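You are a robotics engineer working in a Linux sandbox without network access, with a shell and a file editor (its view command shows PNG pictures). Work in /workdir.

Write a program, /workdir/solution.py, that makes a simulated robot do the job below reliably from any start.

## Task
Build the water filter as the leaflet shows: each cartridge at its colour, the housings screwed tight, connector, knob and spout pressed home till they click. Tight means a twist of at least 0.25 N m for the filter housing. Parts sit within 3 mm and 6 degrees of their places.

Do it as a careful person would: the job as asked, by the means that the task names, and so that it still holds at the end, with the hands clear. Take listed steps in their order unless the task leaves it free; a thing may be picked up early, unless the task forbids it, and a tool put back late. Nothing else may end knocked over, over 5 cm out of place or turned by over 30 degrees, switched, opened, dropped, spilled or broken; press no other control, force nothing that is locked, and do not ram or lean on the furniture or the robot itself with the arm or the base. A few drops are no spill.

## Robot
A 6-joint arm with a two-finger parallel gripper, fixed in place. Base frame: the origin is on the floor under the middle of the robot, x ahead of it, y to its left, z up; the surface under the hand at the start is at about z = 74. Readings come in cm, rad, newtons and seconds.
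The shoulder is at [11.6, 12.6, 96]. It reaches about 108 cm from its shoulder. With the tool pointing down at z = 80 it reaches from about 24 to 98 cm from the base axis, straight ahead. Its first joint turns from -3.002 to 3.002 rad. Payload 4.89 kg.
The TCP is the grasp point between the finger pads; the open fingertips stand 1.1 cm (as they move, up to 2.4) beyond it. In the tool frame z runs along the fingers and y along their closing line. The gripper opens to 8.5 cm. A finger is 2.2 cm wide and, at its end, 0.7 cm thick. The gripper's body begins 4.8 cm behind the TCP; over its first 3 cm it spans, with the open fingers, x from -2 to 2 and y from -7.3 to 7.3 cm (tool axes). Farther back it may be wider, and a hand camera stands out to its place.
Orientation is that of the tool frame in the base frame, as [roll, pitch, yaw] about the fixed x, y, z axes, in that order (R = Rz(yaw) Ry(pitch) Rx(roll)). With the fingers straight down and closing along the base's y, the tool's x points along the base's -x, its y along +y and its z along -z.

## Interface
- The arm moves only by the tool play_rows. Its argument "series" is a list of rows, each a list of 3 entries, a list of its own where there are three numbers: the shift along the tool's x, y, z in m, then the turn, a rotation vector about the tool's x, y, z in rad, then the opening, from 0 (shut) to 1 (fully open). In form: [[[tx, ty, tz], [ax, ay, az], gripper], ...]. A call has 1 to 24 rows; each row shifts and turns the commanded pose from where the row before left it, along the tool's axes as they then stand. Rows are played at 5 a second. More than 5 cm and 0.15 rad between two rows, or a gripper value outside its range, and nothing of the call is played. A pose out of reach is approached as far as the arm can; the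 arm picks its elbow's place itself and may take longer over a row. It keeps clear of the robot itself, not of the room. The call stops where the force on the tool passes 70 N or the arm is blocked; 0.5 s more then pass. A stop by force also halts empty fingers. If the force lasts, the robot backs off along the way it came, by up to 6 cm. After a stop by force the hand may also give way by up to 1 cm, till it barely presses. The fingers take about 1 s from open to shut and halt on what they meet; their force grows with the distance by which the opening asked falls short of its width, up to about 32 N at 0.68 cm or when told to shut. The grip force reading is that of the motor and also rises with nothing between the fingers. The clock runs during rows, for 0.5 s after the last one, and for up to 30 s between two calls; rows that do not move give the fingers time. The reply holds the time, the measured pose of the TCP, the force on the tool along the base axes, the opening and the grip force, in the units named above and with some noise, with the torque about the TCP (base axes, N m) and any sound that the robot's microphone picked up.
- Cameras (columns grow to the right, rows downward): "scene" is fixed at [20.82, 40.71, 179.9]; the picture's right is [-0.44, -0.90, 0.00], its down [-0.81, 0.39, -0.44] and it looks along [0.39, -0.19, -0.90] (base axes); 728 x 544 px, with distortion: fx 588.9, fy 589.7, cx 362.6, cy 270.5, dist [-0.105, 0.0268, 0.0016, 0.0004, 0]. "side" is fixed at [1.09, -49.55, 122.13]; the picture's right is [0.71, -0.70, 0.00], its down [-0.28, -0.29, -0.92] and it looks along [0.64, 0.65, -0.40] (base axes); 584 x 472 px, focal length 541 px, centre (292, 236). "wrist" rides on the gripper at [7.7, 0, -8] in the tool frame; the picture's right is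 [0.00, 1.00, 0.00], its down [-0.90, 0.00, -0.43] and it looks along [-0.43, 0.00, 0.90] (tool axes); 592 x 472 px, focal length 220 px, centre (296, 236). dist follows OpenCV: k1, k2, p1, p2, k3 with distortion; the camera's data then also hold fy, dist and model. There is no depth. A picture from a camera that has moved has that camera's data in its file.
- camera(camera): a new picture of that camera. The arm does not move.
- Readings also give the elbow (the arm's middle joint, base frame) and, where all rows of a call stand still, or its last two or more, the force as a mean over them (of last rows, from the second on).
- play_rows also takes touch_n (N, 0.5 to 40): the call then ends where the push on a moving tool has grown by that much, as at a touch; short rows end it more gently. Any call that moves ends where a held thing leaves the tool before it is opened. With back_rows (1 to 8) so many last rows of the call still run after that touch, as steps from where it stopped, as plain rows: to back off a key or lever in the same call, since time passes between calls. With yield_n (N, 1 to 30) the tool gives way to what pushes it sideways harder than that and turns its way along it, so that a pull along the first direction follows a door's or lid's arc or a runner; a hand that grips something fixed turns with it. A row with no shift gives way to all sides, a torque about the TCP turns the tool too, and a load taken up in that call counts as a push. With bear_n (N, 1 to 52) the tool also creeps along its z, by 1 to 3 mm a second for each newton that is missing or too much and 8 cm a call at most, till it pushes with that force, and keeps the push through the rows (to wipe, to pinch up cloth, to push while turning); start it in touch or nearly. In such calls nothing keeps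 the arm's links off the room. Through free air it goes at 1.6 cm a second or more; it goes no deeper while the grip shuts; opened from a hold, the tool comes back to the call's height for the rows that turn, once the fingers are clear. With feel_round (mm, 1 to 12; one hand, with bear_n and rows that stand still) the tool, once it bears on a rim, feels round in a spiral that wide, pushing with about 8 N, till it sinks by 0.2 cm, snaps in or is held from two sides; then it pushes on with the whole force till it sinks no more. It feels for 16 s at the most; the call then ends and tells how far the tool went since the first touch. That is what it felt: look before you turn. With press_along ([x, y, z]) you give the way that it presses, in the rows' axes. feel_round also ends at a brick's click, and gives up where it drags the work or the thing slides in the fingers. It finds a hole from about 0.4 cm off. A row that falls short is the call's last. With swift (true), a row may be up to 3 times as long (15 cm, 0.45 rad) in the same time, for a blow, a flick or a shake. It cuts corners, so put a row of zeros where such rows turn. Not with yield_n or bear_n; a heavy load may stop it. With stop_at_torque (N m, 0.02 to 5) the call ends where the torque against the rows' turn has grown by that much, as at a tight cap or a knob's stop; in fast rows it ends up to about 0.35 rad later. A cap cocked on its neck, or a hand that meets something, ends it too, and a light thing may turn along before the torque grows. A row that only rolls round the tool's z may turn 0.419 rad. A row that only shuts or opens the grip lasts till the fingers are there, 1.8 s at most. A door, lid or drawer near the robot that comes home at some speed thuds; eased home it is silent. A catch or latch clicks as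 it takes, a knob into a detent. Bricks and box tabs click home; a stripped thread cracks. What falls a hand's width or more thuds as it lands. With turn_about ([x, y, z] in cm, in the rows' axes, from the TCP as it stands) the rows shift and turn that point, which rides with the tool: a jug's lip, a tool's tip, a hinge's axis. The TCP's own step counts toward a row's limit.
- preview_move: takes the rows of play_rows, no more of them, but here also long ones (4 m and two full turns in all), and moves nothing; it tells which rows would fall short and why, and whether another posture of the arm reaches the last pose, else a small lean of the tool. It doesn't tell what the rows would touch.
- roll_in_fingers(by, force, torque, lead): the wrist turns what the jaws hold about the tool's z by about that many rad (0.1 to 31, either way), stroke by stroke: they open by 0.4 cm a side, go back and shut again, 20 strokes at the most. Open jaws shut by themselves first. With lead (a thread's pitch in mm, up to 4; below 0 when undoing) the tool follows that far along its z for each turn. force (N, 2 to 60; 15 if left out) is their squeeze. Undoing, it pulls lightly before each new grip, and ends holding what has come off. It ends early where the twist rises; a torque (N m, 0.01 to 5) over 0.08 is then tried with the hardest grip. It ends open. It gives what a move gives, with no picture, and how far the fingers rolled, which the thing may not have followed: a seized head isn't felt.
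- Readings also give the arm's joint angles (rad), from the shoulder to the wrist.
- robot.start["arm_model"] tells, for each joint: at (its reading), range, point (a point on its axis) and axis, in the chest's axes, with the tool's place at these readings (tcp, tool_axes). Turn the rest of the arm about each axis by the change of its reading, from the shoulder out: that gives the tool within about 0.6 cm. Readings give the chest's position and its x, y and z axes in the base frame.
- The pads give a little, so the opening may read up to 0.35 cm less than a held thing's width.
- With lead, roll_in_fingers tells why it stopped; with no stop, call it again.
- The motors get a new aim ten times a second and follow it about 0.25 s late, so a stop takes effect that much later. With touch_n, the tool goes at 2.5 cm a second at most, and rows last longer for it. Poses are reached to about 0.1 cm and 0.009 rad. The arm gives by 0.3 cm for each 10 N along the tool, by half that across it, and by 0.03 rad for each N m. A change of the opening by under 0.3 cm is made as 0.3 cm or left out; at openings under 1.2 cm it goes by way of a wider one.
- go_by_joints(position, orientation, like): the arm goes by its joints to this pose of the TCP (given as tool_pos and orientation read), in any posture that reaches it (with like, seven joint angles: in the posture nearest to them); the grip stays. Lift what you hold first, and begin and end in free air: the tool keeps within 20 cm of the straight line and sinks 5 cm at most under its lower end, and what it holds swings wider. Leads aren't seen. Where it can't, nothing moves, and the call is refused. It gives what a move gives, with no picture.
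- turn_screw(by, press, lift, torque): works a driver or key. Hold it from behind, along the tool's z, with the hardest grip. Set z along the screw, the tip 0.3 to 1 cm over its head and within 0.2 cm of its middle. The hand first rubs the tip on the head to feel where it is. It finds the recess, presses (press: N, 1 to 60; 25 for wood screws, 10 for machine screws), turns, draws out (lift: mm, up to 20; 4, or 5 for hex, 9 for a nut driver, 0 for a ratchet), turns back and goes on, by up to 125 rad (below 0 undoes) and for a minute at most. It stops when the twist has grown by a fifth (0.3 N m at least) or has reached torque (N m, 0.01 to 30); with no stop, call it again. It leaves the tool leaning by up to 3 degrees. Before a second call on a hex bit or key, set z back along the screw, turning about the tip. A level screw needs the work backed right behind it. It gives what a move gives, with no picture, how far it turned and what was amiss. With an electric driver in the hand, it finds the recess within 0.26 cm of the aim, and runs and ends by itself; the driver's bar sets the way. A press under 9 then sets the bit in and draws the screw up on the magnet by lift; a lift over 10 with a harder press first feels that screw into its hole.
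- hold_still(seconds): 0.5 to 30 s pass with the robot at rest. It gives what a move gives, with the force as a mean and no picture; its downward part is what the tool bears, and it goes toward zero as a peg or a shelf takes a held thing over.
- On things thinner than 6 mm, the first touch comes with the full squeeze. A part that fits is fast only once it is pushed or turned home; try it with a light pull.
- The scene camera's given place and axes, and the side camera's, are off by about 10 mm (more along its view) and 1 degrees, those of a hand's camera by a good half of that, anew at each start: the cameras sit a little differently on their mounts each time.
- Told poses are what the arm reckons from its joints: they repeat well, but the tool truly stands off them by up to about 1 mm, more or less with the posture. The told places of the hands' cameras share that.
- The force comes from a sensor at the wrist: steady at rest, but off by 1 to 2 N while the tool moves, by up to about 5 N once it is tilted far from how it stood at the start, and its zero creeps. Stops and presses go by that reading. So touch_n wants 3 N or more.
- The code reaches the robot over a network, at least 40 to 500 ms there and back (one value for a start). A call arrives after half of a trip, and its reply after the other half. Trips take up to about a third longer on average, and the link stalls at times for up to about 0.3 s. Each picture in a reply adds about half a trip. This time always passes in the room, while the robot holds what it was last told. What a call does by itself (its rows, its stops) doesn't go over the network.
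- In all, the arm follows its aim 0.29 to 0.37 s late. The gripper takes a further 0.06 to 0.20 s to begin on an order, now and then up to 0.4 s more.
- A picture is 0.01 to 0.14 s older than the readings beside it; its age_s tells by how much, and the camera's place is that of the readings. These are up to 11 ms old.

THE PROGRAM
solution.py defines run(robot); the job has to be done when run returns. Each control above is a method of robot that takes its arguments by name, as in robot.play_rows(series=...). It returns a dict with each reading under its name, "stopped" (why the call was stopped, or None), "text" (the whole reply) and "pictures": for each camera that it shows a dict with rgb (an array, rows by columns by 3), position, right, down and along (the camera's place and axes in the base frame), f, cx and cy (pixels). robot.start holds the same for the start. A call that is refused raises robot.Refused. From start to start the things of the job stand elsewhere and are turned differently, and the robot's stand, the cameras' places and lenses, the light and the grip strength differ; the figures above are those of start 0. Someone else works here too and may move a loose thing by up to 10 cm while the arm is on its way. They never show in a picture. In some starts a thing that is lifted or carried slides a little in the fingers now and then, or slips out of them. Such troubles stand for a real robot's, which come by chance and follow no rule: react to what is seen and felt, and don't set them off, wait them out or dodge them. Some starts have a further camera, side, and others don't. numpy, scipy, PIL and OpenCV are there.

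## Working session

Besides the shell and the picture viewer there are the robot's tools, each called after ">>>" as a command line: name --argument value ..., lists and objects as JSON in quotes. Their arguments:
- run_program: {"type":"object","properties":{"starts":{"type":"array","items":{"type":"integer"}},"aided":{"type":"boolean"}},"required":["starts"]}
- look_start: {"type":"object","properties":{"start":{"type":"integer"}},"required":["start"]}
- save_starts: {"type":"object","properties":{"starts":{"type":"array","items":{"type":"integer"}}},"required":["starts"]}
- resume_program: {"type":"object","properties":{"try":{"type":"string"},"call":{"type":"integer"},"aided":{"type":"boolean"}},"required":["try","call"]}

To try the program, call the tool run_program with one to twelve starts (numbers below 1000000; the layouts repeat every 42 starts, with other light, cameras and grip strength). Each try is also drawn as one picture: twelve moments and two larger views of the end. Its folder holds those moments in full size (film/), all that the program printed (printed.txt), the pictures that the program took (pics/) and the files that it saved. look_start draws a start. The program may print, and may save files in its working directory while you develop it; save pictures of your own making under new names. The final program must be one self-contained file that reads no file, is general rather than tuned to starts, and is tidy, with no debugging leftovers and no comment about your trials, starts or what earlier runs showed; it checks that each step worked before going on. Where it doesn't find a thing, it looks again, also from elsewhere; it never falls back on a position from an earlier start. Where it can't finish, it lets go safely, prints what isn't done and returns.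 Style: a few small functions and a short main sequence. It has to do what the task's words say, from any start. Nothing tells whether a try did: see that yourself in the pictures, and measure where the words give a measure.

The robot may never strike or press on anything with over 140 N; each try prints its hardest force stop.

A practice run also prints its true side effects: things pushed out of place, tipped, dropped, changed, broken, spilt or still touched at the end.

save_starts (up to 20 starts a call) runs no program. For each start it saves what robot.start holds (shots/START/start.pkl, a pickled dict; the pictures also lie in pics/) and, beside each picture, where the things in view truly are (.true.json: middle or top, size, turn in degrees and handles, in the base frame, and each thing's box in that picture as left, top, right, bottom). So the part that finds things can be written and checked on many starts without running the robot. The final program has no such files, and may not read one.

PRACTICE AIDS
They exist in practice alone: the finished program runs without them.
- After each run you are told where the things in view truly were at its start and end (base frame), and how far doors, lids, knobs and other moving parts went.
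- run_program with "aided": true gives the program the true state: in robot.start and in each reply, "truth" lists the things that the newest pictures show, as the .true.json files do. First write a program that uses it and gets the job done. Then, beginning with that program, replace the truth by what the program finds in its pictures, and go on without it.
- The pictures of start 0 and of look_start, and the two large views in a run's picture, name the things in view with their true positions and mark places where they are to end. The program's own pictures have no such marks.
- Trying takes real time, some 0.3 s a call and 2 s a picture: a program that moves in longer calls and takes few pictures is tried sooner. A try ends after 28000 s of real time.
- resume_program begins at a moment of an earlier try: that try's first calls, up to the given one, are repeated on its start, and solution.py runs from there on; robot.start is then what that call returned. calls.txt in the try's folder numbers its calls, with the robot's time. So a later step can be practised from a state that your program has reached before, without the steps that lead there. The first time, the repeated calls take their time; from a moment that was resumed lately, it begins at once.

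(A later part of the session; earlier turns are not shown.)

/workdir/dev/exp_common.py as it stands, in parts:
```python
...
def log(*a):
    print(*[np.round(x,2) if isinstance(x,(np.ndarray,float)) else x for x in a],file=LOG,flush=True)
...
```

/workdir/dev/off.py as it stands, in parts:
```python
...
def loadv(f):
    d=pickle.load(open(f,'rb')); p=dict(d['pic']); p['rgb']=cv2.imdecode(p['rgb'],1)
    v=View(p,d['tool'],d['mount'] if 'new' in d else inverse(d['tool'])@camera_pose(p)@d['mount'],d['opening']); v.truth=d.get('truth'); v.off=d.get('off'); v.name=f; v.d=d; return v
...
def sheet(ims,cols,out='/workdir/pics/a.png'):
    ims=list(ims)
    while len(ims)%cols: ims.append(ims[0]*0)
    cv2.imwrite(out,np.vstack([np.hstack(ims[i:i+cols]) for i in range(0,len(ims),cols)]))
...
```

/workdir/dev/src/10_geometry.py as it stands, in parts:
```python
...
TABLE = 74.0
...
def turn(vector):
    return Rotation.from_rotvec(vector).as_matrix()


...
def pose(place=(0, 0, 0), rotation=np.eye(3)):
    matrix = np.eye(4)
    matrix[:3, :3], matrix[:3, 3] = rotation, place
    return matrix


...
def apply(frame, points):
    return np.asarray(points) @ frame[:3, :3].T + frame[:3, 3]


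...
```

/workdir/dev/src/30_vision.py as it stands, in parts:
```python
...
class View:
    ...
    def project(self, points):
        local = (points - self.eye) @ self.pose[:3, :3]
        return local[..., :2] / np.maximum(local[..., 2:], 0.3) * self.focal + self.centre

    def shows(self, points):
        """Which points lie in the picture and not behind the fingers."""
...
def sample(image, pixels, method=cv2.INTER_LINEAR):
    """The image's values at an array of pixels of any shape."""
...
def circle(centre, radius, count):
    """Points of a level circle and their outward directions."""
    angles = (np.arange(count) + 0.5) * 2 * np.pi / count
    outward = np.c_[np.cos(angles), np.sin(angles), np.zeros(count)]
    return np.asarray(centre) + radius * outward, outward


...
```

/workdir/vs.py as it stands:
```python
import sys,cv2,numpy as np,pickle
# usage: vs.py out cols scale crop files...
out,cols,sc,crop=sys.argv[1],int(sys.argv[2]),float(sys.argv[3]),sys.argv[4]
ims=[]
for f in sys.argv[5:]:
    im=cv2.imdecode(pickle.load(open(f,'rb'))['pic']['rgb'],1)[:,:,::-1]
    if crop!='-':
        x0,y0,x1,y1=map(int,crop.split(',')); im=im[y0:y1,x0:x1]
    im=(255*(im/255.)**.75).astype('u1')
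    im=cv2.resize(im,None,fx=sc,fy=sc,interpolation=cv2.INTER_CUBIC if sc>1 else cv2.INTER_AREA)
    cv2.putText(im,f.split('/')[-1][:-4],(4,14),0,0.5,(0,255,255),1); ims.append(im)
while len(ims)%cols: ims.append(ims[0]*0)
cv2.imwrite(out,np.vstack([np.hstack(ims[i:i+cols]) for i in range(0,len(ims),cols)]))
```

>>> run_program --starts '[126,127,128,129,130,131,132,133,134,135,136,137]' --aided true

```text
start 126: the program ran to its end; ended at 52 s after 33 calls; force stops 0; side effects: none; picture: runs/011_start126/film.png
truly, at the start (base frame, cm): filter base middle [57.0, 20.4, 76.6], turned -83.0 degrees; housing seal middle [53.0, 58.5, 75.9], turned -90.0 degrees; sediment cartridge middle [75.7, 47.6, 78.2], turned -158.0 degrees; end cap middle [70.2, 55.4, 75.6], turned 102.0 degrees; housing seal middle [53.0, 51.5, 75.9], turned -90.0 degrees; carbon cartridge middle [68.2, 34.1, 75.8], turned 93.0 degrees; end cap middle [61.0, 51.5, 75.6], turned -90.0 degrees; housing seal middle [53.0, 44.5, 75.9], turned -90.0 degrees; mineral cartridge middle [62.1, 67.3, 75.9], turned -176.0 degrees; end cap middle [61.0, 44.5, 75.6], turned -90.0 degrees; spout collar middle [46.9, -13.1, 74.6], turned 42.0 degrees; filter housing middle [69.0, -6.7, 79.9], turned -90.0 degrees; filter housing middle [69.0, -14.5, 79.9], turned -90.0 degrees; filter housing middle [69.0, -22.3, 79.9], turned -90.0 degrees; hose connector middle [44.9, -4.1, 74.9], turned -83.0 degrees; filter spout middle [56.3, -22.5, 82.9], turned -90.0 degrees
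truly, at the end (base frame, cm): filter base middle [57.0, 20.4, 76.6], turned -83.0 degrees; housing seal middle [53.0, 58.5, 75.9], turned -90.0 degrees; sediment cartridge middle [75.7, 47.6, 78.2], turned -158.0 degrees; end cap middle [70.2, 55.4, 75.6], turned 102.0 degrees; housing seal middle [53.0, 51.5, 75.9], turned -90.0 degrees; carbon cartridge middle [68.2, 34.1, 75.8], turned 93.0 degrees; end cap middle [61.0, 51.5, 75.6], turned -90.0 degrees; housing seal middle [53.0, 44.5, 75.9], turned -90.0 degrees; mineral cartridge middle [62.1, 67.3, 75.9], turned -176.0 degrees; end cap middle [61.0, 44.5, 75.6], turned -90.0 degrees; spout collar middle [46.9, -13.1, 74.6], turned 42.0 degrees; filter housing middle [69.0, -6.7, 79.9], turned -90.0 degrees; filter housing middle [69.0, -14.5, 79.9], turned -90.0 degrees; filter housing middle [69.0, -22.3, 79.9], turned -90.0 degrees; hose connector middle [44.9, -4.1, 74.9], turned -83.0 degrees; filter spout middle [56.3, -22.5, 82.9], turned -90.0 degrees

start 127: the program ran to its end; ended at 52 s after 33 calls; force stops 0; side effects: none; picture: runs/011_start127/film.png
truly, at the start (base frame, cm): filter base middle [63.9, 25.3, 76.6], turned -89.0 degrees; housing seal middle [58.2, 64.6, 75.9], turned -90.0 degrees; sediment cartridge middle [74.2, 57.6, 79.2], turned -90.0 degrees; end cap middle [40.5, 36.7, 74.6], turned -66.0 degrees; housing seal middle [58.2, 57.6, 75.9], turned -90.0 degrees; carbon cartridge middle [70.7, 40.4, 75.8], turned -6.0 degrees; end cap middle [66.2, 57.6, 75.6], turned -90.0 degrees; housing seal middle [58.2, 50.6, 75.9], turned -90.0 degrees; mineral cartridge middle [77.0, 63.6, 79.2], turned -54.0 degrees; end cap middle [51.6, 24.5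, 74.6], turned -113.0 degrees; spout collar middle [61.5, 2.5, 75.4], turned 100.0 degrees; filter housing middle [74.0, -1.7, 79.9], turned -90.0 degrees; filter housing middle [74.2, -12.0, 77.7], turned 89.0 degrees; filter housing middle [86.0, -19.7, 76.7], turned 72.0 degrees; hose connector middle [52.6, -5.0, 74.9], turned 171.0 degrees; filter spout middle [61.3, -17.5, 82.9], turned -90.0 degrees
truly, at the end (base frame, cm): filter base middle [63.9, 25.3, 76.6], turned -89.0 degrees; housing seal middle [58.2, 64.6, 75.9], turned -90.0 degrees; sediment cartridge middle [74.2, 57.6, 79.2], turned -90.0 degrees; end cap middle [40.5, 36.7, 74.6], turned -66.0 degrees; housing seal middle [58.2, 57.6, 75.9], turned -90.0 degrees; carbon cartridge middle [70.7, 40.4, 75.8], turned -6.0 degrees; end cap middle [66.2, 57.6, 75.6], turned -90.0 degrees; housing seal middle [58.2, 50.6, 75.9], turned -90.0 degrees; mineral cartridge middle [77.0, 63.6, 79.2], turned -54.0 degrees; end cap middle [51.6, 24.5, 74.6], turned -113.0 degrees; spout collar middle [61.5, 2.5, 75.4], turned 100.0 degrees; filter housing middle [74.0, -1.7, 79.9], turned -90.0 degrees; filter housing middle [74.2, -12.0, 77.7], turned 89.0 degrees; filter housing middle [86.0, -19.7, 76.7], turned 72.0 degrees; hose connector middle [52.6, -5.0, 74.9], turned 171.0 degrees; filter spout middle [61.3, -17.5, 82.9], turned -90.0 degrees

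start 128: the program ran to its end; ended at 43 s after 33 calls; force stops 0; side effects: none; picture: runs/011_start128/film.png
truly, at the start (base frame, cm): filter base middle [59.5, 13.4, 76.6], turned -91.0 degrees; housing seal middle [53.0, 53.5, 75.9], turned -90.0 degrees; sediment cartridge middle [77.1, 42.7, 78.2], turned -161.0 degrees; end cap middle [65.9, 65.3, 74.6], turned 77.0 degrees; housing seal middle [53.0, 46.5, 75.9], turned -90.0 degrees; carbon cartridge middle [68.9, 29.9, 75.9], turned 179.0 degrees; end cap middle [61.0, 46.5, 75.6], turned -90.0 degrees; housing seal middle [53.0, 39.5, 75.9], turned -90.0 degrees; mineral cartridge middle [66.7, 45.8, 79.2], turned -89.0 degrees; end cap middle [34.1, 36.1, 74.6], turned 138.0 degrees; spout collar middle [48.0, -13.8, 75.2], turned -14.0 degrees; filter housing middle [67.1, -10.8, 77.7], turned -13.0 degrees; filter housing middle [69.0, -19.5, 79.9], turned -90.0 degrees; filter housing middle [69.0, -27.3, 79.9], turned -90.0 degrees; hose connector middle [43.1, -6.8, 74.9], turned 179.0 degrees; filter spout middle [56.3, -27.5, 82.9], turned -90.0 degrees
truly, at the end (base frame, cm): filter base middle [59.5, 13.4, 76.6], turned -91.0 degrees; housing seal middle [53.0, 53.5, 75.9], turned -90.0 degrees; sediment cartridge middle [77.1, 42.7, 78.2], turned -161.0 degrees; end cap middle [65.9, 65.3, 74.6], turned 77.0 degrees; housing seal middle [53.0, 46.5, 75.9], turned -90.0 degrees; carbon cartridge middle [68.9, 29.9, 75.9], turned 179.0 degrees; end cap middle [61.0, 46.5, 75.6], turned -90.0 degrees; housing seal middle [53.0, 39.5, 75.9], turned -90.0 degrees; mineral cartridge middle [66.7, 45.8, 79.2], turned -89.0 degrees; end cap middle [34.1,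 36.1, 74.6], turned 138.0 degrees; spout collar middle [48.0, -13.8, 75.2], turned -14.0 degrees; filter housing middle [67.1, -10.8, 77.7], turned -13.0 degrees; filter housing middle [69.0, -19.5, 79.9], turned -90.0 degrees; filter housing middle [69.0, -27.3, 79.9], turned -90.0 degrees; hose connector middle [43.1, -6.8, 74.9], turned 179.0 degrees; filter spout middle [56.3, -27.5, 82.9], turned -90.0 degrees

start 129: the program ran to its end; ended at 50 s after 33 calls; force stops 0; side effects: none; picture: runs/011_start129/film.png
truly, at the start (base frame, cm): filter base middle [57.3, 19.5, 76.6], turned -81.0 degrees; housing seal middle [53.7, 60.0, 75.9], turned -91.0 degrees; sediment cartridge middle [68.8, 54.8, 79.2], turned 81.0 degrees; end cap middle [61.6, 46.5, 75.6], turned 24.0 degrees; housing seal middle [53.6, 53.0, 75.9], turned -91.0 degrees; carbon cartridge middle [69.4, 45.7, 79.2], turned -91.0 degrees; end cap middle [61.6, 52.8, 75.6], turned -91.0 degrees; housing seal middle [53.5, 46.0, 75.9], turned -91.0 degrees; mineral cartridge middle [71.8, 70.6, 75.8], turned 180.0 degrees; end cap middle [39.6, 51.5, 74.6], turned 157.0 degrees; spout collar middle [48.3, -17.6, 75.3], turned 159.0 degrees; filter housing middle [69.0, -6.7, 79.9], turned -90.0 degrees; filter housing middle [69.0, -14.5, 79.9], turned -90.0 degrees; filter housing middle [69.0, -22.3, 79.9], turned -90.0 degrees; hose connector middle [46.6, -11.3, 74.9], turned -79.0 degrees; filter spout middle [56.3, -22.5, 82.9], turned -90.0 degrees
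truly, at the end (base frame, cm): filter base middle [57.3, 19.5, 76.6], turned -81.0 degrees; housing seal middle [53.7, 60.0, 75.9], turned -91.0 degrees; sediment cartridge middle [68.8, 54.8, 79.2], turned 81.0 degrees; end cap middle [61.6, 46.5, 75.6], turned 24.0 degrees; housing seal middle [53.6, 53.0, 75.9], turned -91.0 degrees; carbon cartridge middle [69.4, 45.7, 79.2], turned -91.0 degrees; end cap middle [61.6, 52.8, 75.6], turned -91.0 degrees; housing seal middle [53.5, 46.0, 75.9], turned -91.0 degrees; mineral cartridge middle [71.8, 70.6, 75.8], turned 180.0 degrees; end cap middle [39.6, 51.5, 74.6], turned 157.0 degrees; spout collar middle [48.3, -17.6, 75.3], turned 159.0 degrees; filter housing middle [69.0, -6.7, 79.9], turned -90.0 degrees; filter housing middle [69.0, -14.5, 79.9], turned -90.0 degrees; filter housing middle [69.0, -22.3, 79.9], turned -90.0 degrees; hose connector middle [46.6, -11.3, 74.9], turned -79.0 degrees; filter spout middle [56.3, -22.5, 82.9], turned -90.0 degrees

start 130: the program ran to its end; ended at 52 s after 33 calls; force stops 0; side effects: none; picture: runs/011_start130/film.png
truly, at the start (base frame, cm): filter base middle [61.6, 29.7, 76.6], turned -101.0 degrees; housing seal middle [53.0, 68.5, 75.9], turned -90.0 degrees; sediment cartridge middle [79.7, 62.5, 75.9], turned -93.0 degrees; end cap middle [67.5, 70.1, 75.6], turned 37.0 degrees; housing seal middle [53.0, 61.5, 75.9], turned -90.0 degrees; carbon cartridge middle [67.2, 60.6, 79.2], turned 98.0 degrees; end cap middle [61.0, 61.5, 75.6], turned -90.0 degrees; housing seal middle [53.0, 54.5, 75.9], turned -90.0 degrees; mineral cartridge middle [64.5, 77.3, 78.2], turned 114.0 degrees; end cap middle [44.0, 73.6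, 74.6], turned -161.0 degrees; spout collar middle [38.2, -10.8, 74.6], turned 76.0 degrees; filter housing middle [69.0, 3.3, 79.9], turned -90.0 degrees; filter housing middle [69.0, -4.5, 79.9], turned -90.0 degrees; filter housing middle [69.0, -12.3, 79.9], turned -90.0 degrees; hose connector middle [47.5, 2.1, 74.9], turned -170.0 degrees; filter spout middle [56.3, -12.5, 82.9], turned -90.0 degrees
truly, at the end (base frame, cm): filter base middle [61.6, 29.7, 76.6], turned -101.0 degrees; housing seal middle [53.0, 68.5, 75.9], turned -90.0 degrees; sediment cartridge middle [79.7, 62.5, 75.9], turned -93.0 degrees; end cap middle [67.5, 70.1, 75.6], turned 37.0 degrees; housing seal middle [53.0, 61.5, 75.9], turned -90.0 degrees; carbon cartridge middle [67.2, 60.6, 79.2], turned 98.0 degrees; end cap middle [61.0, 61.5, 75.6], turned -90.0 degrees; housing seal middle [53.0, 54.5, 75.9], turned -90.0 degrees; mineral cartridge middle [64.5, 77.3, 78.2], turned 114.0 degrees; end cap middle [44.0, 73.6, 74.6], turned -161.0 degrees; spout collar middle [38.2, -10.8, 74.6], turned 76.0 degrees; filter housing middle [69.0, 3.3, 79.9], turned -90.0 degrees; filter housing middle [69.0, -4.5, 79.9], turned -90.0 degrees; filter housing middle [69.0, -12.3, 79.9], turned -90.0 degrees; hose connector middle [47.5, 2.1, 74.9], turned -170.0 degrees; filter spout middle [56.3, -12.5, 82.9], turned -90.0 degrees

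start 131: the program ran to its end; ended at 55 s after 33 calls; force stops 0; side effects: none; picture: runs/011_start131/film.png
truly, at the start (base frame, cm): filter base middle [59.3, 25.6, 76.6], turned -94.0 degrees; housing seal middle [53.0, 63.5, 75.9], turned -90.0 degrees; sediment cartridge middle [72.2, 56.0, 79.2], turned -90.0 degrees; end cap middle [42.4, 48.8, 74.6], turned -147.0 degrees; housing seal middle [53.0, 56.5, 75.9], turned -90.0 degrees; carbon cartridge middle [66.0, 50.0, 79.2], turned 149.0 degrees; end cap middle [61.0, 56.5, 75.6], turned -90.0 degrees; housing seal middle [53.0, 49.5, 75.9], turned -90.0 degrees; mineral cartridge middle [71.1, 69.6, 78.2], turned -164.0 degrees; end cap middle [48.5, 23.8, 74.6], turned 132.0 degrees; spout collar middle [80.9, -7.1, 74.6], turned 77.0 degrees; filter housing middle [69.0, -1.7, 79.9], turned -90.0 degrees; filter housing middle [68.0, -8.4, 77.7], turned 150.0 degrees; filter housing middle [69.0, -17.3, 79.9], turned -90.0 degrees; hose connector middle [47.1, -3.7, 74.9], turned 136.0 degrees; filter spout middle [56.3, -17.5, 82.9], turned -90.0 degrees
truly, at the end (base frame, cm): filter base middle [59.3, 25.6, 76.6], turned -94.0 degrees; housing seal middle [53.0, 63.5, 75.9], turned -90.0 degrees; sediment cartridge middle [72.2, 56.0, 79.2], turned -90.0 degrees; end cap middle [42.4, 48.8, 74.6], turned -147.0 degrees; housing seal middle [53.0, 56.5, 75.9], turned -90.0 degrees; carbon cartridge middle [66.0, 50.0, 79.2], turned 149.0 degrees; end cap middle [61.0, 56.5, 75.6], turned -90.0 degrees; housing seal middle [53.0, 49.5, 75.9], turned -90.0 degrees; mineral cartridge middle [71.1, 69.6, 78.2], turned -164.0 degrees; end cap middle [48.5,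 23.8, 74.6], turned 132.0 degrees; spout collar middle [80.9, -7.1, 74.6], turned 77.0 degrees; filter housing middle [69.0, -1.7, 79.9], turned -90.0 degrees; filter housing middle [68.0, -8.4, 77.7], turned 150.0 degrees; filter housing middle [69.0, -17.3, 79.9], turned -90.0 degrees; hose connector middle [47.1, -3.7, 74.9], turned 136.0 degrees; filter spout middle [56.3, -17.5, 82.9], turned -90.0 degrees

start 132: the program ran to its end; ended at 49 s after 33 calls; force stops 0; side effects: none; picture: runs/011_start132/film.png
truly, at the start (base frame, cm): filter base middle [56.9, 10.2, 76.6], turned -96.0 degrees; housing seal middle [52.7, 49.5, 75.9], turned -90.0 degrees; sediment cartridge middle [74.8, 46.3, 78.2], turned 79.0 degrees; end cap middle [57.6, 61.7, 74.6], turned 58.0 degrees; housing seal middle [52.8, 42.5, 75.9], turned -90.0 degrees; carbon cartridge middle [66.3, 35.8, 79.2], turned 37.0 degrees; end cap middle [60.8, 42.6, 75.6], turned -90.0 degrees; housing seal middle [52.8, 35.5, 75.9], turned -90.0 degrees; mineral cartridge middle [62.6, 50.8, 79.2], turned 162.0 degrees; end cap middle [76.1, 36.4, 74.6], turned 91.0 degrees; spout collar middle [48.1, -31.5, 75.3], turned 9.0 degrees; filter housing middle [67.0, -15.4, 77.7], turned 90.0 degrees; filter housing middle [68.7, -28.8, 77.7], turned 65.0 degrees; filter housing middle [78.7, -31.9, 76.7], turned -107.0 degrees; hose connector middle [44.1, -24.2, 74.9], turned 37.0 degrees; filter spout middle [56.3, -32.5, 82.9], turned -90.0 degrees
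truly, at the end (base frame, cm): filter base middle [56.9, 10.2, 76.6], turned -96.0 degrees; housing seal middle [52.7, 49.5, 75.9], turned -90.0 degrees; sediment cartridge middle [74.8, 46.3, 78.2], turned 79.0 degrees; end cap middle [57.6, 61.7, 74.6], turned 58.0 degrees; housing seal middle [52.8, 42.5, 75.9], turned -90.0 degrees; carbon cartridge middle [66.3, 35.8, 79.2], turned 37.0 degrees; end cap middle [60.8, 42.6, 75.6], turned -90.0 degrees; housing seal middle [52.8, 35.5, 75.9], turned -90.0 degrees; mineral cartridge middle [62.6, 50.8, 79.2], turned 162.0 degrees; end cap middle [76.1, 36.4, 74.6], turned 91.0 degrees; spout collar middle [48.1, -31.5, 75.3], turned 9.0 degrees; filter housing middle [67.0, -15.4, 77.7], turned 90.0 degrees; filter housing middle [68.7, -28.8, 77.7], turned 65.0 degrees; filter housing middle [78.7, -31.9, 76.7], turned -107.0 degrees; hose connector middle [44.1, -24.2, 74.9], turned 37.0 degrees; filter spout middle [56.3, -32.5, 82.9], turned -90.0 degrees

start 133: the program ran to its end; ended at 45 s after 33 calls; force stops 0; side effects: none; picture: runs/011_start133/film.png
truly, at the start (base frame, cm): filter base middle [59.3, 20.3, 76.6], turned -95.0 degrees; housing seal middle [53.0, 58.5, 75.9], turned -90.0 degrees; sediment cartridge middle [71.5, 51.6, 79.2], turned 156.0 degrees; end cap middle [62.4, 62.7, 75.4], turned -134.0 degrees; housing seal middle [53.0, 51.5, 75.9], turned -90.0 degrees; carbon cartridge middle [71.8, 45.2, 79.2], turned -59.0 degrees; end cap middle [61.0, 51.5, 75.6], turned -90.0 degrees; housing seal middle [53.0, 44.5, 75.9], turned -90.0 degrees; mineral cartridge middle [75.8, 64.7, 78.2], turned -141.0 degrees; end cap middle [46.8, 29.6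, 74.6], turned -17.0 degrees; spout collar middle [49.4, -17.6, 75.6], turned -25.0 degrees; filter housing middle [69.0, -6.7, 79.9], turned -90.0 degrees; filter housing middle [69.0, -14.5, 79.9], turned -90.0 degrees; filter housing middle [77.2, -17.1, 76.7], turned 81.0 degrees; hose connector middle [50.8, -4.4, 75.9], turned -179.0 degrees; filter spout middle [56.3, -22.5, 82.9], turned -90.0 degrees
truly, at the end (base frame, cm): filter base middle [59.3, 20.3, 76.6], turned -95.0 degrees; housing seal middle [53.0, 58.5, 75.9], turned -90.0 degrees; sediment cartridge middle [71.5, 51.6, 79.2], turned 156.0 degrees; end cap middle [62.4, 62.7, 75.4], turned -134.0 degrees; housing seal middle [53.0, 51.5, 75.9], turned -90.0 degrees; carbon cartridge middle [71.8, 45.2, 79.2], turned -59.0 degrees; end cap middle [61.0, 51.5, 75.6], turned -90.0 degrees; housing seal middle [53.0, 44.5, 75.9], turned -90.0 degrees; mineral cartridge middle [75.8, 64.7, 78.2], turned -141.0 degrees; end cap middle [46.8, 29.6, 74.6], turned -17.0 degrees; spout collar middle [49.4, -17.6, 75.6], turned -25.0 degrees; filter housing middle [69.0, -6.7, 79.9], turned -90.0 degrees; filter housing middle [69.0, -14.5, 79.9], turned -90.0 degrees; filter housing middle [77.2, -17.1, 76.7], turned 81.0 degrees; hose connector middle [50.8, -4.4, 75.9], turned -179.0 degrees; filter spout middle [56.3, -22.5, 82.9], turned -90.0 degrees

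start 134: the program ran to its end; ended at 60 s after 33 calls; force stops 0; side effects: none; picture: runs/011_start134/film.png
truly, at the start (base frame, cm): filter base middle [64.8, 20.4, 76.6], turned -93.0 degrees; housing seal middle [58.0, 58.5, 75.9], turned -90.0 degrees; sediment cartridge middle [73.3, 52.1, 79.2], turned 77.0 degrees; end cap middle [74.5, 58.4, 75.6], turned -173.0 degrees; housing seal middle [58.0, 51.5, 75.9], turned -90.0 degrees; carbon cartridge middle [77.2, 45.7, 79.2], turned -78.0 degrees; end cap middle [66.0, 51.5, 75.6], turned -90.0 degrees; housing seal middle [58.0, 44.5, 75.9], turned -90.0 degrees; mineral cartridge middle [65.1, 65.3, 78.2], turned 47.0 degrees; end cap middle [66.9, 72.6, 74.6], turned 51.0 degrees; spout collar middle [47.8, 11.3, 74.6], turned -46.0 degrees; filter housing middle [74.0, -6.7, 79.9], turned -90.0 degrees; filter housing middle [74.0, -14.5, 79.9], turned -90.0 degrees; filter housing middle [82.6, -17.7, 76.7], turned 68.0 degrees; hose connector middle [49.6, -11.6, 74.9], turned -78.0 degrees; filter spout middle [61.3, -22.5, 82.9], turned -90.0 degrees
truly, at the end (base frame, cm): filter base middle [64.8, 20.4, 76.6], turned -93.0 degrees; housing seal middle [58.0, 58.5, 75.9], turned -90.0 degrees; sediment cartridge middle [73.3, 52.1, 79.2], turned 77.0 degrees; end cap middle [74.5, 58.4, 75.6], turned -173.0 degrees; housing seal middle [58.0, 51.5, 75.9], turned -90.0 degrees; carbon cartridge middle [77.2, 45.7, 79.2], turned -78.0 degrees; end cap middle [66.0, 51.5, 75.6], turned -90.0 degrees; housing seal middle [58.0, 44.5, 75.9], turned -90.0 degrees; mineral cartridge middle [65.1, 65.3, 78.2], turned 47.0 degrees; end cap middle [66.9, 72.6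, 74.6], turned 51.0 degrees; spout collar middle [47.8, 11.3, 74.6], turned -46.0 degrees; filter housing middle [74.0, -6.7, 79.9], turned -90.0 degrees; filter housing middle [74.0, -14.5, 79.9], turned -90.0 degrees; filter housing middle [82.6, -17.7, 76.7], turned 68.0 degrees; hose connector middle [49.6, -11.6, 74.9], turned -78.0 degrees; filter spout middle [61.3, -22.5, 82.9], turned -90.0 degrees

start 135: the program ran to its end; ended at 52 s after 33 calls; force stops 0; side effects: none; picture: runs/011_start135/film.png
truly, at the start (base frame, cm): filter base middle [66.7, 20.3, 76.6], turned -97.0 degrees; housing seal middle [61.1, 61.1, 75.9], turned -94.0 degrees; sediment cartridge middle [79.6, 58.4, 79.2], turned 170.0 degrees; end cap middle [40.3, 40.5, 74.6], turned 137.0 degrees; housing seal middle [60.7, 54.1, 75.9], turned -94.0 degrees; carbon cartridge middle [83.2, 49.2, 78.2], turned -137.0 degrees; end cap middle [68.7, 53.6, 75.6], turned -94.0 degrees; housing seal middle [60.2, 47.1, 75.9], turned -94.0 degrees; mineral cartridge middle [67.8, 68.4, 78.2], turned 173.0 degrees; end cap middle [51.7, 21.6, 74.6], turned -175.0 degrees; spout collar middle [44.7, -22.4, 74.6], turned -39.0 degrees; filter housing middle [80.5, -7.1, 77.3], turned 0.0 degrees; filter housing middle [74.0, -14.5, 79.9], turned -90.0 degrees; filter housing middle [82.5, -22.2, 77.2], turned -14.0 degrees; hose connector middle [59.8, -1.2, 74.9], turned 102.0 degrees; filter spout middle [61.3, -22.5, 82.9], turned -90.0 degrees
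truly, at the end (base frame, cm): filter base middle [66.7, 20.3, 76.6], turned -97.0 degrees; housing seal middle [61.1, 61.1, 75.9], turned -94.0 degrees; sediment cartridge middle [79.6, 58.4, 79.2], turned 170.0 degrees; end cap middle [40.3, 40.5, 74.6], turned 137.0 degrees; housing seal middle [60.7, 54.1, 75.9], turned -94.0 degrees; carbon cartridge middle [83.2, 49.2, 78.2], turned -137.0 degrees; end cap middle [68.7, 53.6, 75.6], turned -94.0 degrees; housing seal middle [60.2, 47.1, 75.9], turned -94.0 degrees; mineral cartridge middle [67.8, 68.4, 78.2], turned 173.0 degrees; end cap middle [51.7, 21.6, 74.6], turned -175.0 degrees; spout collar middle [44.7, -22.4, 74.6], turned -39.0 degrees; filter housing middle [80.5, -7.1, 77.3], turned 0.0 degrees; filter housing middle [74.0, -14.5, 79.9], turned -90.0 degrees; filter housing middle [82.5, -22.2, 77.2], turned -14.0 degrees; hose connector middle [59.8, -1.2, 74.9], turned 102.0 degrees; filter spout middle [61.3, -22.5, 82.9], turned -90.0 degrees

start 136: the program ran to its end; ended at 51 s after 33 calls; force stops 0; side effects: none; picture: runs/011_start136/film.png
truly, at the start (base frame, cm): filter base middle [59.0, 24.0, 76.6], turned -90.0 degrees; housing seal middle [53.0, 63.5, 75.9], turned -90.0 degrees; sediment cartridge middle [70.1, 59.7, 79.2], turned 18.0 degrees; end cap middle [69.6, 37.4, 74.6], turned -12.0 degrees; housing seal middle [53.0, 56.5, 75.9], turned -90.0 degrees; carbon cartridge middle [68.4, 47.9, 79.2], turned 29.0 degrees; end cap middle [61.0, 56.5, 75.6], turned -90.0 degrees; housing seal middle [53.0, 49.5, 75.9], turned -90.0 degrees; mineral cartridge middle [65.0, 69.1, 78.2], turned 104.0 degrees; end cap middle [82.9, 66.6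, 74.6], turned -40.0 degrees; spout collar middle [48.6, -8.6, 75.4], turned -144.0 degrees; filter housing middle [67.2, -0.2, 77.7], turned -7.0 degrees; filter housing middle [72.3, -8.8, 77.7], turned 0.0 degrees; filter housing middle [69.0, -17.3, 79.9], turned -90.0 degrees; hose connector middle [46.9, -0.5, 74.9], turned -81.0 degrees; filter spout middle [56.3, -17.5, 82.9], turned -90.0 degrees
truly, at the end (base frame, cm): filter base middle [59.0, 24.0, 76.6], turned -90.0 degrees; housing seal middle [53.0, 63.5, 75.9], turned -90.0 degrees; sediment cartridge middle [70.1, 59.7, 79.2], turned 18.0 degrees; end cap middle [69.6, 37.4, 74.6], turned -12.0 degrees; housing seal middle [53.0, 56.5, 75.9], turned -90.0 degrees; carbon cartridge middle [68.4, 47.9, 79.2], turned 29.0 degrees; end cap middle [61.0, 56.5, 75.6], turned -90.0 degrees; housing seal middle [53.0, 49.5, 75.9], turned -90.0 degrees; mineral cartridge middle [65.0, 69.1, 78.2], turned 104.0 degrees; end cap middle [82.9, 66.6, 74.6], turned -40.0 degrees; spout collar middle [48.6, -8.6, 75.4], turned -144.0 degrees; filter housing middle [67.2, -0.2, 77.7], turned -7.0 degrees; filter housing middle [72.3, -8.8, 77.7], turned 0.0 degrees; filter housing middle [69.0, -17.3, 79.9], turned -90.0 degrees; hose connector middle [46.9, -0.5, 74.9], turned -81.0 degrees; filter spout middle [56.3, -17.5, 82.9], turned -90.0 degrees

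start 137: the program ran to its end; ended at 55 s after 33 calls; force stops 0; side effects: none; picture: runs/011_start137/film.png
truly, at the start (base frame, cm): filter base middle [66.0, 13.0, 76.6], turned -84.0 degrees; housing seal middle [58.0, 53.5, 75.9], turned -90.0 degrees; sediment cartridge middle [74.0, 46.5, 79.2], turned -90.0 degrees; end cap middle [79.1, 55.5, 75.2], turned 76.0 degrees; housing seal middle [58.0, 46.5, 75.9], turned -90.0 degrees; carbon cartridge middle [72.8, 37.3, 79.2], turned 114.0 degrees; end cap middle [66.0, 46.5, 75.6], turned -90.0 degrees; housing seal middle [58.0, 39.5, 75.9], turned -90.0 degrees; mineral cartridge middle [63.7, 60.2, 78.2], turned -42.0 degrees; end cap middle [84.4, 46.6, 74.6], turned 74.0 degrees; spout collar middle [53.1, 0.0, 74.6], turned -25.0 degrees; filter housing middle [73.0, -12.4, 77.7], turned 178.0 degrees; filter housing middle [74.0, -19.5, 79.9], turned -90.0 degrees; filter housing middle [79.4, -27.4, 77.5], turned 0.0 degrees; hose connector middle [50.6, -16.0, 74.9], turned 102.0 degrees; filter spout middle [61.3, -27.5, 82.9], turned -90.0 degrees
truly, at the end (base frame, cm): filter base middle [66.0, 13.0, 76.6], turned -84.0 degrees; housing seal middle [58.0, 53.5, 75.9], turned -90.0 degrees; sediment cartridge middle [74.0, 46.5, 79.2], turned -90.0 degrees; end cap middle [79.1, 55.5, 75.2], turned 76.0 degrees; housing seal middle [58.0, 46.5, 75.9], turned -90.0 degrees; carbon cartridge middle [72.8, 37.3, 79.2], turned 114.0 degrees; end cap middle [66.0, 46.5, 75.6], turned -90.0 degrees; housing seal middle [58.0, 39.5, 75.9], turned -90.0 degrees; mineral cartridge middle [63.7, 60.2, 78.2], turned -42.0 degrees; end cap middle [84.4, 46.6,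 74.6], turned 74.0 degrees; spout collar middle [53.1, 0.0, 74.6], turned -25.0 degrees; filter housing middle [73.0, -12.4, 77.7], turned 178.0 degrees; filter housing middle [74.0, -19.5, 79.9], turned -90.0 degrees; filter housing middle [79.4, -27.4, 77.5], turned 0.0 degrees; hose connector middle [50.6, -16.0, 74.9], turned 102.0 degrees; filter spout middle [61.3, -27.5, 82.9], turned -90.0 degrees
```

```bash
cd /workdir; head -qn1 runs/011_*/log.txt; sed -n 2,6p runs/011_start126/log.txt
```

```text
cal 0.9191919 [ 1.02 -0.03 -0.43] off [-0.1  -0.06  0.01]
cal 0.970674 [ 0.65 -0.24  0.22] off [-0.1  -0.05 -0.13]
cal 0.92793626 [ 0.03 -0.31  0.45] off [-0.07 -0.08 -0.16]
cal 0.9079613 [-0.43 -0.23  1.65] off [-0.08  0.03 -0.13]
cal 0.962017 [ 0.12 -0.1   0.04] off [-0.01  0.   -0.1 ]
cal 0.9734849 [ 0.58 -0.25 -1.21] off [ 0.05 -0.15  0.01]
cal 0.976873 [-0.44  0.34  0.27] off [-0.08 -0.05 -0.13]
cal 0.8885883 [0.23 0.13 0.35] off [-0.06 -0.03 -0.12]
cal 0.9419192 [-0.05 -0.12  1.28] off [-0.01 -0.07 -0.02]
cal 0.9346423 [-0.16 -0.5   0.03] off [-0.06 -0.04 -0.07]
cal 0.9742358 [-0.64 -0.1  -0.7 ] off [ 0.01  0.09 -0.  ]
cal 0.939148 [ 0.32 -0.15 -1.21] off [ 0.02 -0.04 -0.02]
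0.02 0.02 [-0.03 -0.02 -0.03]
0.37 0.37 [-0.01  0.03  0.01]
0.63 0.64 [ 0.04 -0.    0.01]
0.54 0.54 [ 0.01 -0.06  0.  ]
0.3 0.3 [ 0.03 -0.06  0.05]
```

```bash
cd /workdir; R=runs/011_start132; python3 vs.py pics/a.png 4 0.75 - $R/v005* $R/v006* $R/v007* $R/v008* $R/v009* $R/v010* $R/v011* $R/v012* $R/v013* $R/v014* $R/v015* $R/v016*
```

```text
(no output)
```

View /workdir/pics/a.png

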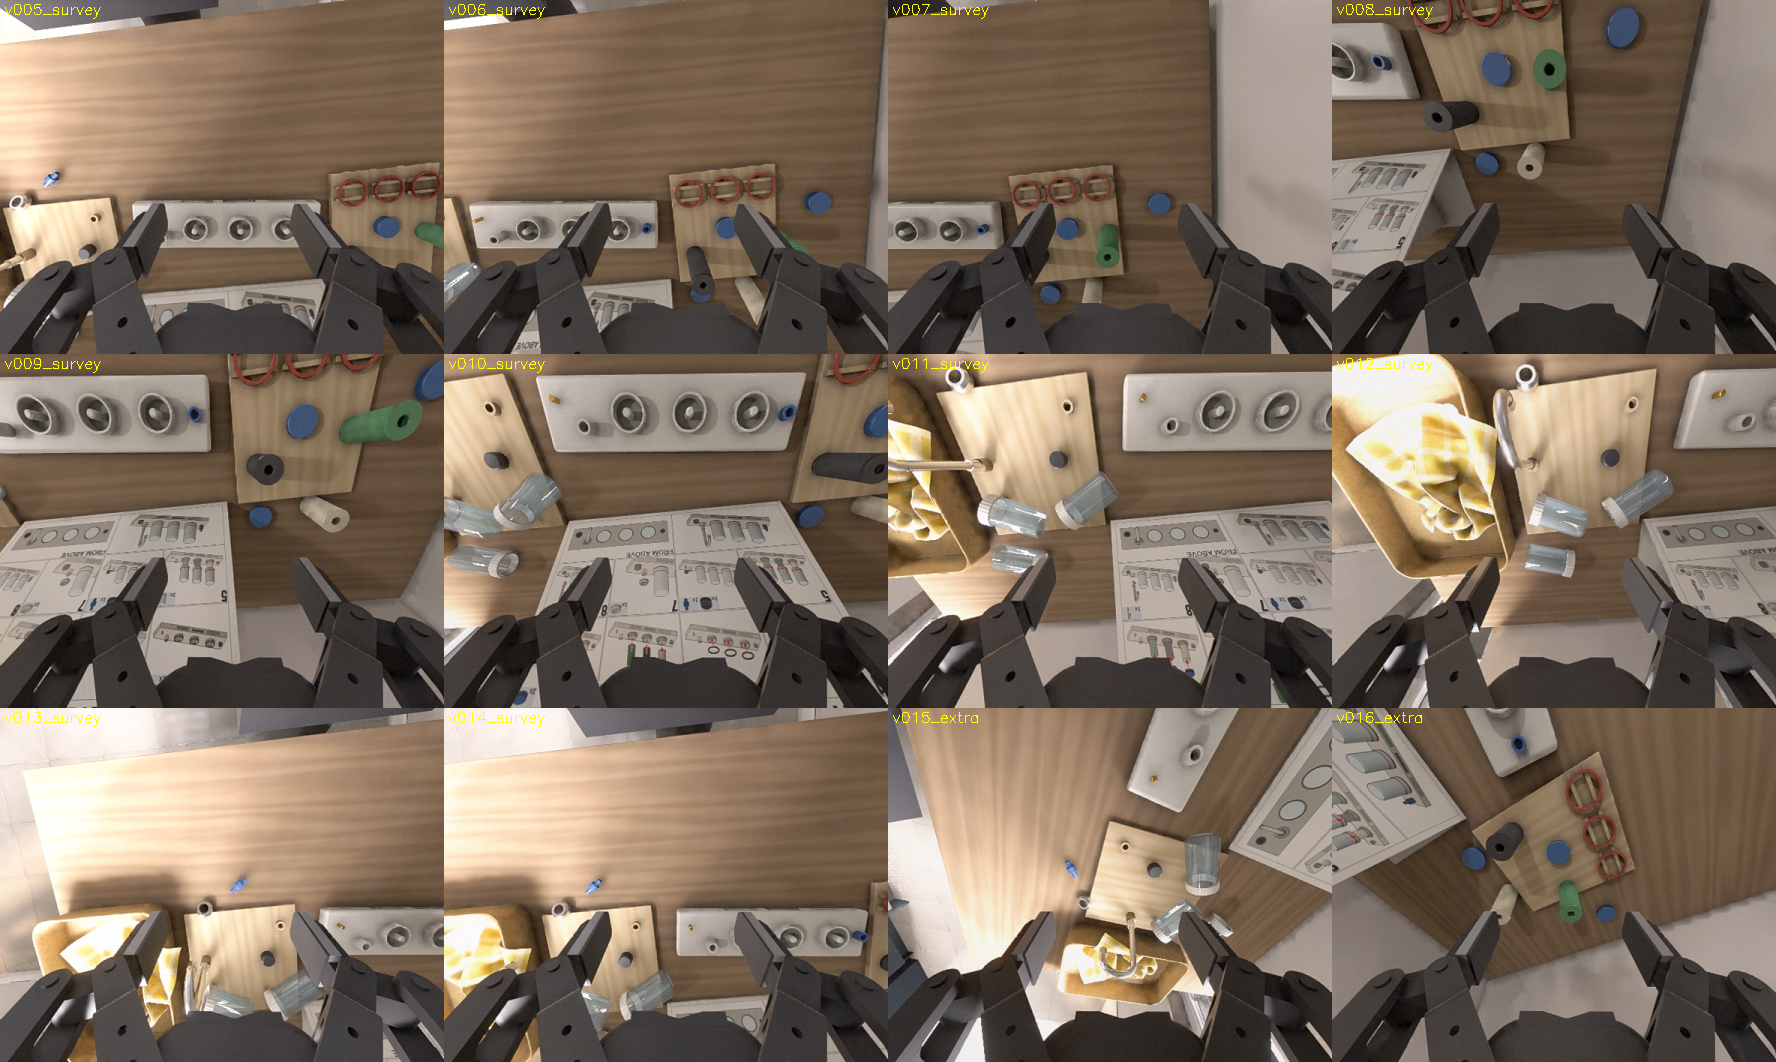

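```bash
cd /workdir/dev; cat >> off.py <<'EOF'
def loadrun(d,pat='*'): return [loadv(f) for f in sorted(glob.glob(f'{d}/v*_{pat}.pkl'))]
def rundir(s): return sorted(glob.glob(f'/workdir/runs/*_start{s}'))[-1]
def truths(V):
    T={}
    for v in V:
        for t in v.truth or []: T[(t['name'],tuple(t['centre']))]=t
    return list(T.values())
def basepose(T):
    b=[t for t in T if 'base' in t['name']][0]; return pose([*b['centre'][:2],TABLE],turn(np.radians(b['yaw'])*Z))
def mosaic(V,F,x0,x1,y0,y1,k,z=0.5):
    xs,ys=np.meshgrid(np.arange(x0,x1,1/k),np.arange(y1,y0,-1/k)); P=apply(F,np.stack([xs,ys,0*xs+z],-1))
    best=np.full(xs.shape,1e9); out=np.zeros((*xs.shape,3),'u1')
    for v in V:
        px=v.project(P); d=np.linalg.norm(P-v.eye,axis=-1)+1e9*~(v.shows(P)&(px[...,1]<400)); m=d<best; best[m]=d[m]
        out[m]=(255*sample(v.image,px)**1.5).clip(0,255).astype('u1')[m]
    return out[:,:,::-1].copy()
EOF
cat > m6.py <<'EOF'
from off import *
ims=[]
for s in range(126,138):
    V=loadrun(rundir(s)); T=truths(V); B=basepose(T); F=pose(B[:3,3],turn(-np.pi/2*Z))
    im=mosaic(V,F,-70,80,-32,42,4); cv2.putText(im,str(s),(4,16),0,.6,(0,255,255),2); ims.append(im)
sheet(ims,3)
EOF
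python3 m6.py
```

```text
(no output)
```

View /workdir/pics/a.png

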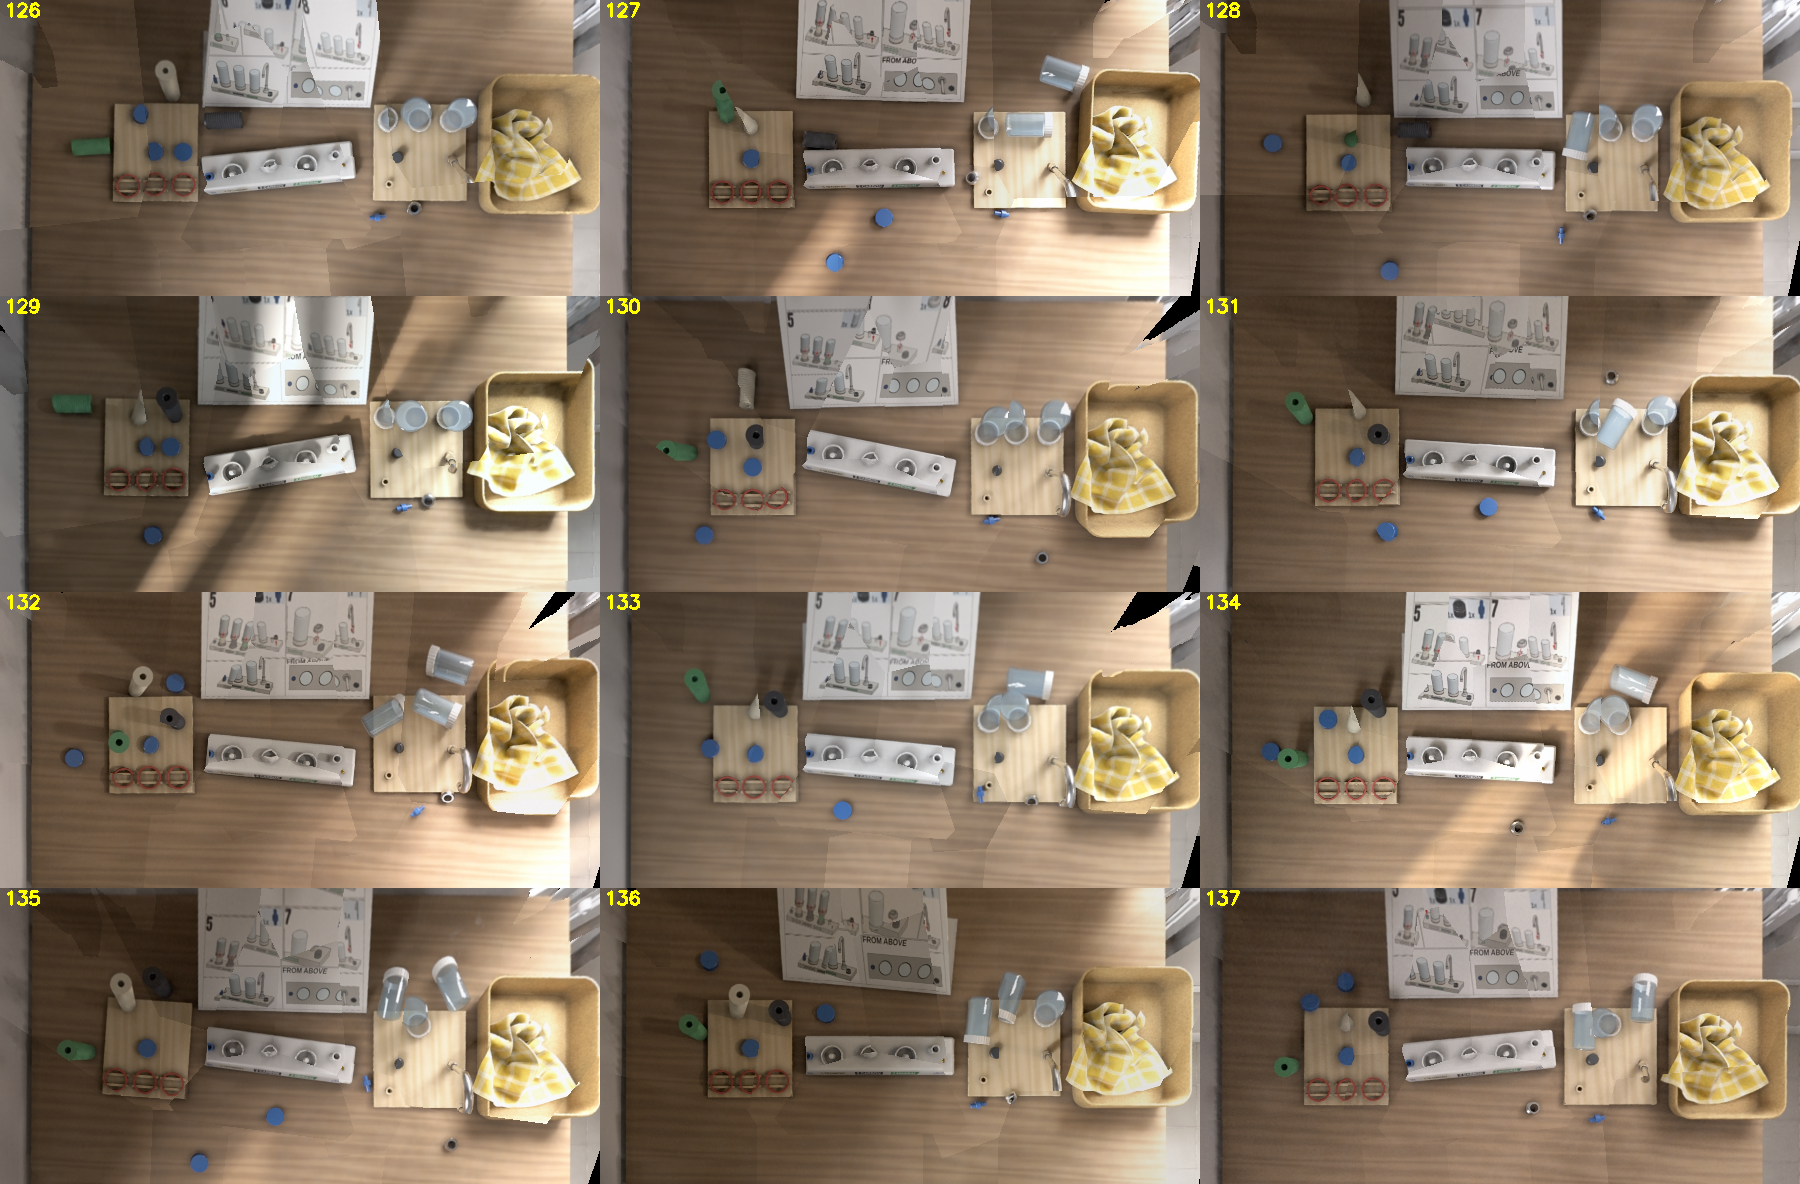

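```bash
cd /workdir/dev
cat > m7.py <<'EOF'
from off import *
import collections
def tint(v):
    L=np.log(v.image**2+0.02); c=np.dstack([L[...,0]-L[...,1],L[...,2]-L[...,1],L.mean(2)])
    top=c[:260:3,::3].reshape(-1,3); d=top[:,0]-top[:,1]; w=top[(d>np.percentile(d,35))]
    return c,np.median(w,0)
S=collections.defaultdict(list); refs=[]
for s in range(126,138):
    V=loadrun(rundir(s)); T=truths(V); B=basepose(T)
    sp=[t for t in T if 'filter spout' in t['name']][0]['centre']
    pts=[(t['name'],np.array(t['centre'])+([0,2.55,0] if 'seal' in t['name'] else [0,1.3,.4] if 'collar' in t['name'] else 0)) for t in T if 'base' not in t['name'] and 'filter spout' not in t['name']]
    pts+=[('knob',np.array(sp)+[3.7,13.1,-6.9]),('board',np.array(sp)+[-2,8,-7.9]),('board',np.array([t for t in T if 'seal' in t['name']][0]['centre'])+[4.2,-3,-.9]),('base',apply(B,[1.5,3,2.8]))]
    pts+=[('table',apply(B,[x,-22,0])) for x in (-45,-5,38)]
    rr=[]
    for v in V:
        c,ref=tint(v); rr.append(ref)
        for n,p in pts:
            px=v.project(p)
            if v.shows(p[None])[0] and px[1]<400 and np.linalg.norm(p-v.eye)<45: S[n].append(np.r_[sample(c,px[None])[0],ref,s])
    print(s,np.median(rr,0),np.std(rr,0))
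im=np.full((800,1600,3),255,'u1'); cols=[(0,0,255),(0,190,220),(255,60,0),(0,0,0),(0,160,0),(120,120,120),(200,160,120),(255,200,0),(255,0,255),(100,200,255),(200,200,200),(30,80,140)]
for (n,a),col in zip(S.items(),cols):
    a=np.array(a); d=a[:,:3]-a[:,3:6]; print(n.ljust(20),len(a),*[np.percentile(d[:,k],[15,50,85]).round(2) for k in range(3)])
    cv2.putText(im,n,(10,20+20*cols.index(col)),0,.5,col)
    for p in d:
        cv2.circle(im,(int(500+p[0]*400),int(620-p[1]*450)),2,col,-1); cv2.circle(im,(int(1250+p[2]*220),int(620-(p[1]-p[0])*380)),2,col,-1)
cv2.imwrite('/workdir/pics/a.png',im)
EOF
python3 m7.py
```

```text
126 [ 0.213 -0.241 -1.052] [0.01  0.019 0.221]
127 [ 0.258 -0.277 -1.097] [0.019 0.025 0.3  ]
128 [ 0.233 -0.246 -1.236] [0.017 0.03  0.268]
129 [ 0.216 -0.294 -1.047] [0.021 0.025 0.347]
130 [ 0.23  -0.248 -0.978] [0.007 0.01  0.196]
131 [ 0.225 -0.253 -1.027] [0.018 0.025 0.268]
132 [ 0.274 -0.316 -1.261] [0.012 0.023 0.241]
133 [ 0.202 -0.231 -0.934] [0.009 0.009 0.171]
134 [ 0.231 -0.274 -0.763] [0.012 0.019 0.179]
135 [ 0.253 -0.274 -1.309] [0.026 0.035 0.4  ]
136 [ 0.276 -0.37  -1.549] [0.03  0.045 0.314]
137 [ 0.256 -0.261 -0.997] [0.006 0.008 0.152]
housing seal         197 [0.47 0.56 0.65] [-0.    0.06  0.11] [-0.74 -0.39 -0.14]
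end cap              198 [-0.77 -0.69 -0.6 ] [0.73 0.77 0.8 ] [-0.54 -0.2   0.07]
base                 97 [-0.21 -0.2  -0.18] [0.22 0.24 0.26] [0.37 0.63 0.81]
table                144 [-0.02 -0.    0.01] [-0.02  0.01  0.03] [-0.17  0.03  0.34]
sediment cartridge   66 [-0.17 -0.15 -0.13] [0.09 0.12 0.15] [0.19 0.45 0.7 ]
carbon cartridge     87 [-0.22 -0.19 -0.16] [0.27 0.29 0.32] [-1.02 -0.78 -0.49]
hose connector       61 [-0.74 -0.66 -0.54] [0.68 0.75 0.78] [-0.24 -0.02  0.27]
filter housing       179 [-0.33 -0.3  -0.26] [0.26 0.3  0.34] [0.04 0.31 0.63]
knob                 86 [-0.24 -0.22 -0.2 ] [0.28 0.3  0.34] [-0.79 -0.47 -0.04]
board                107 [-0.15 -0.08 -0.06] [0.01 0.04 0.09] [0.22 0.51 0.63]
mineral cartridge    51 [-0.76 -0.72 -0.69] [-0.19 -0.15 -0.1 ] [-0.53 -0.23  0.02]
spout collar         55 [-0.2  -0.15 -0.09] [0.14 0.21 0.26] [-0.37 -0.01  0.53]
```

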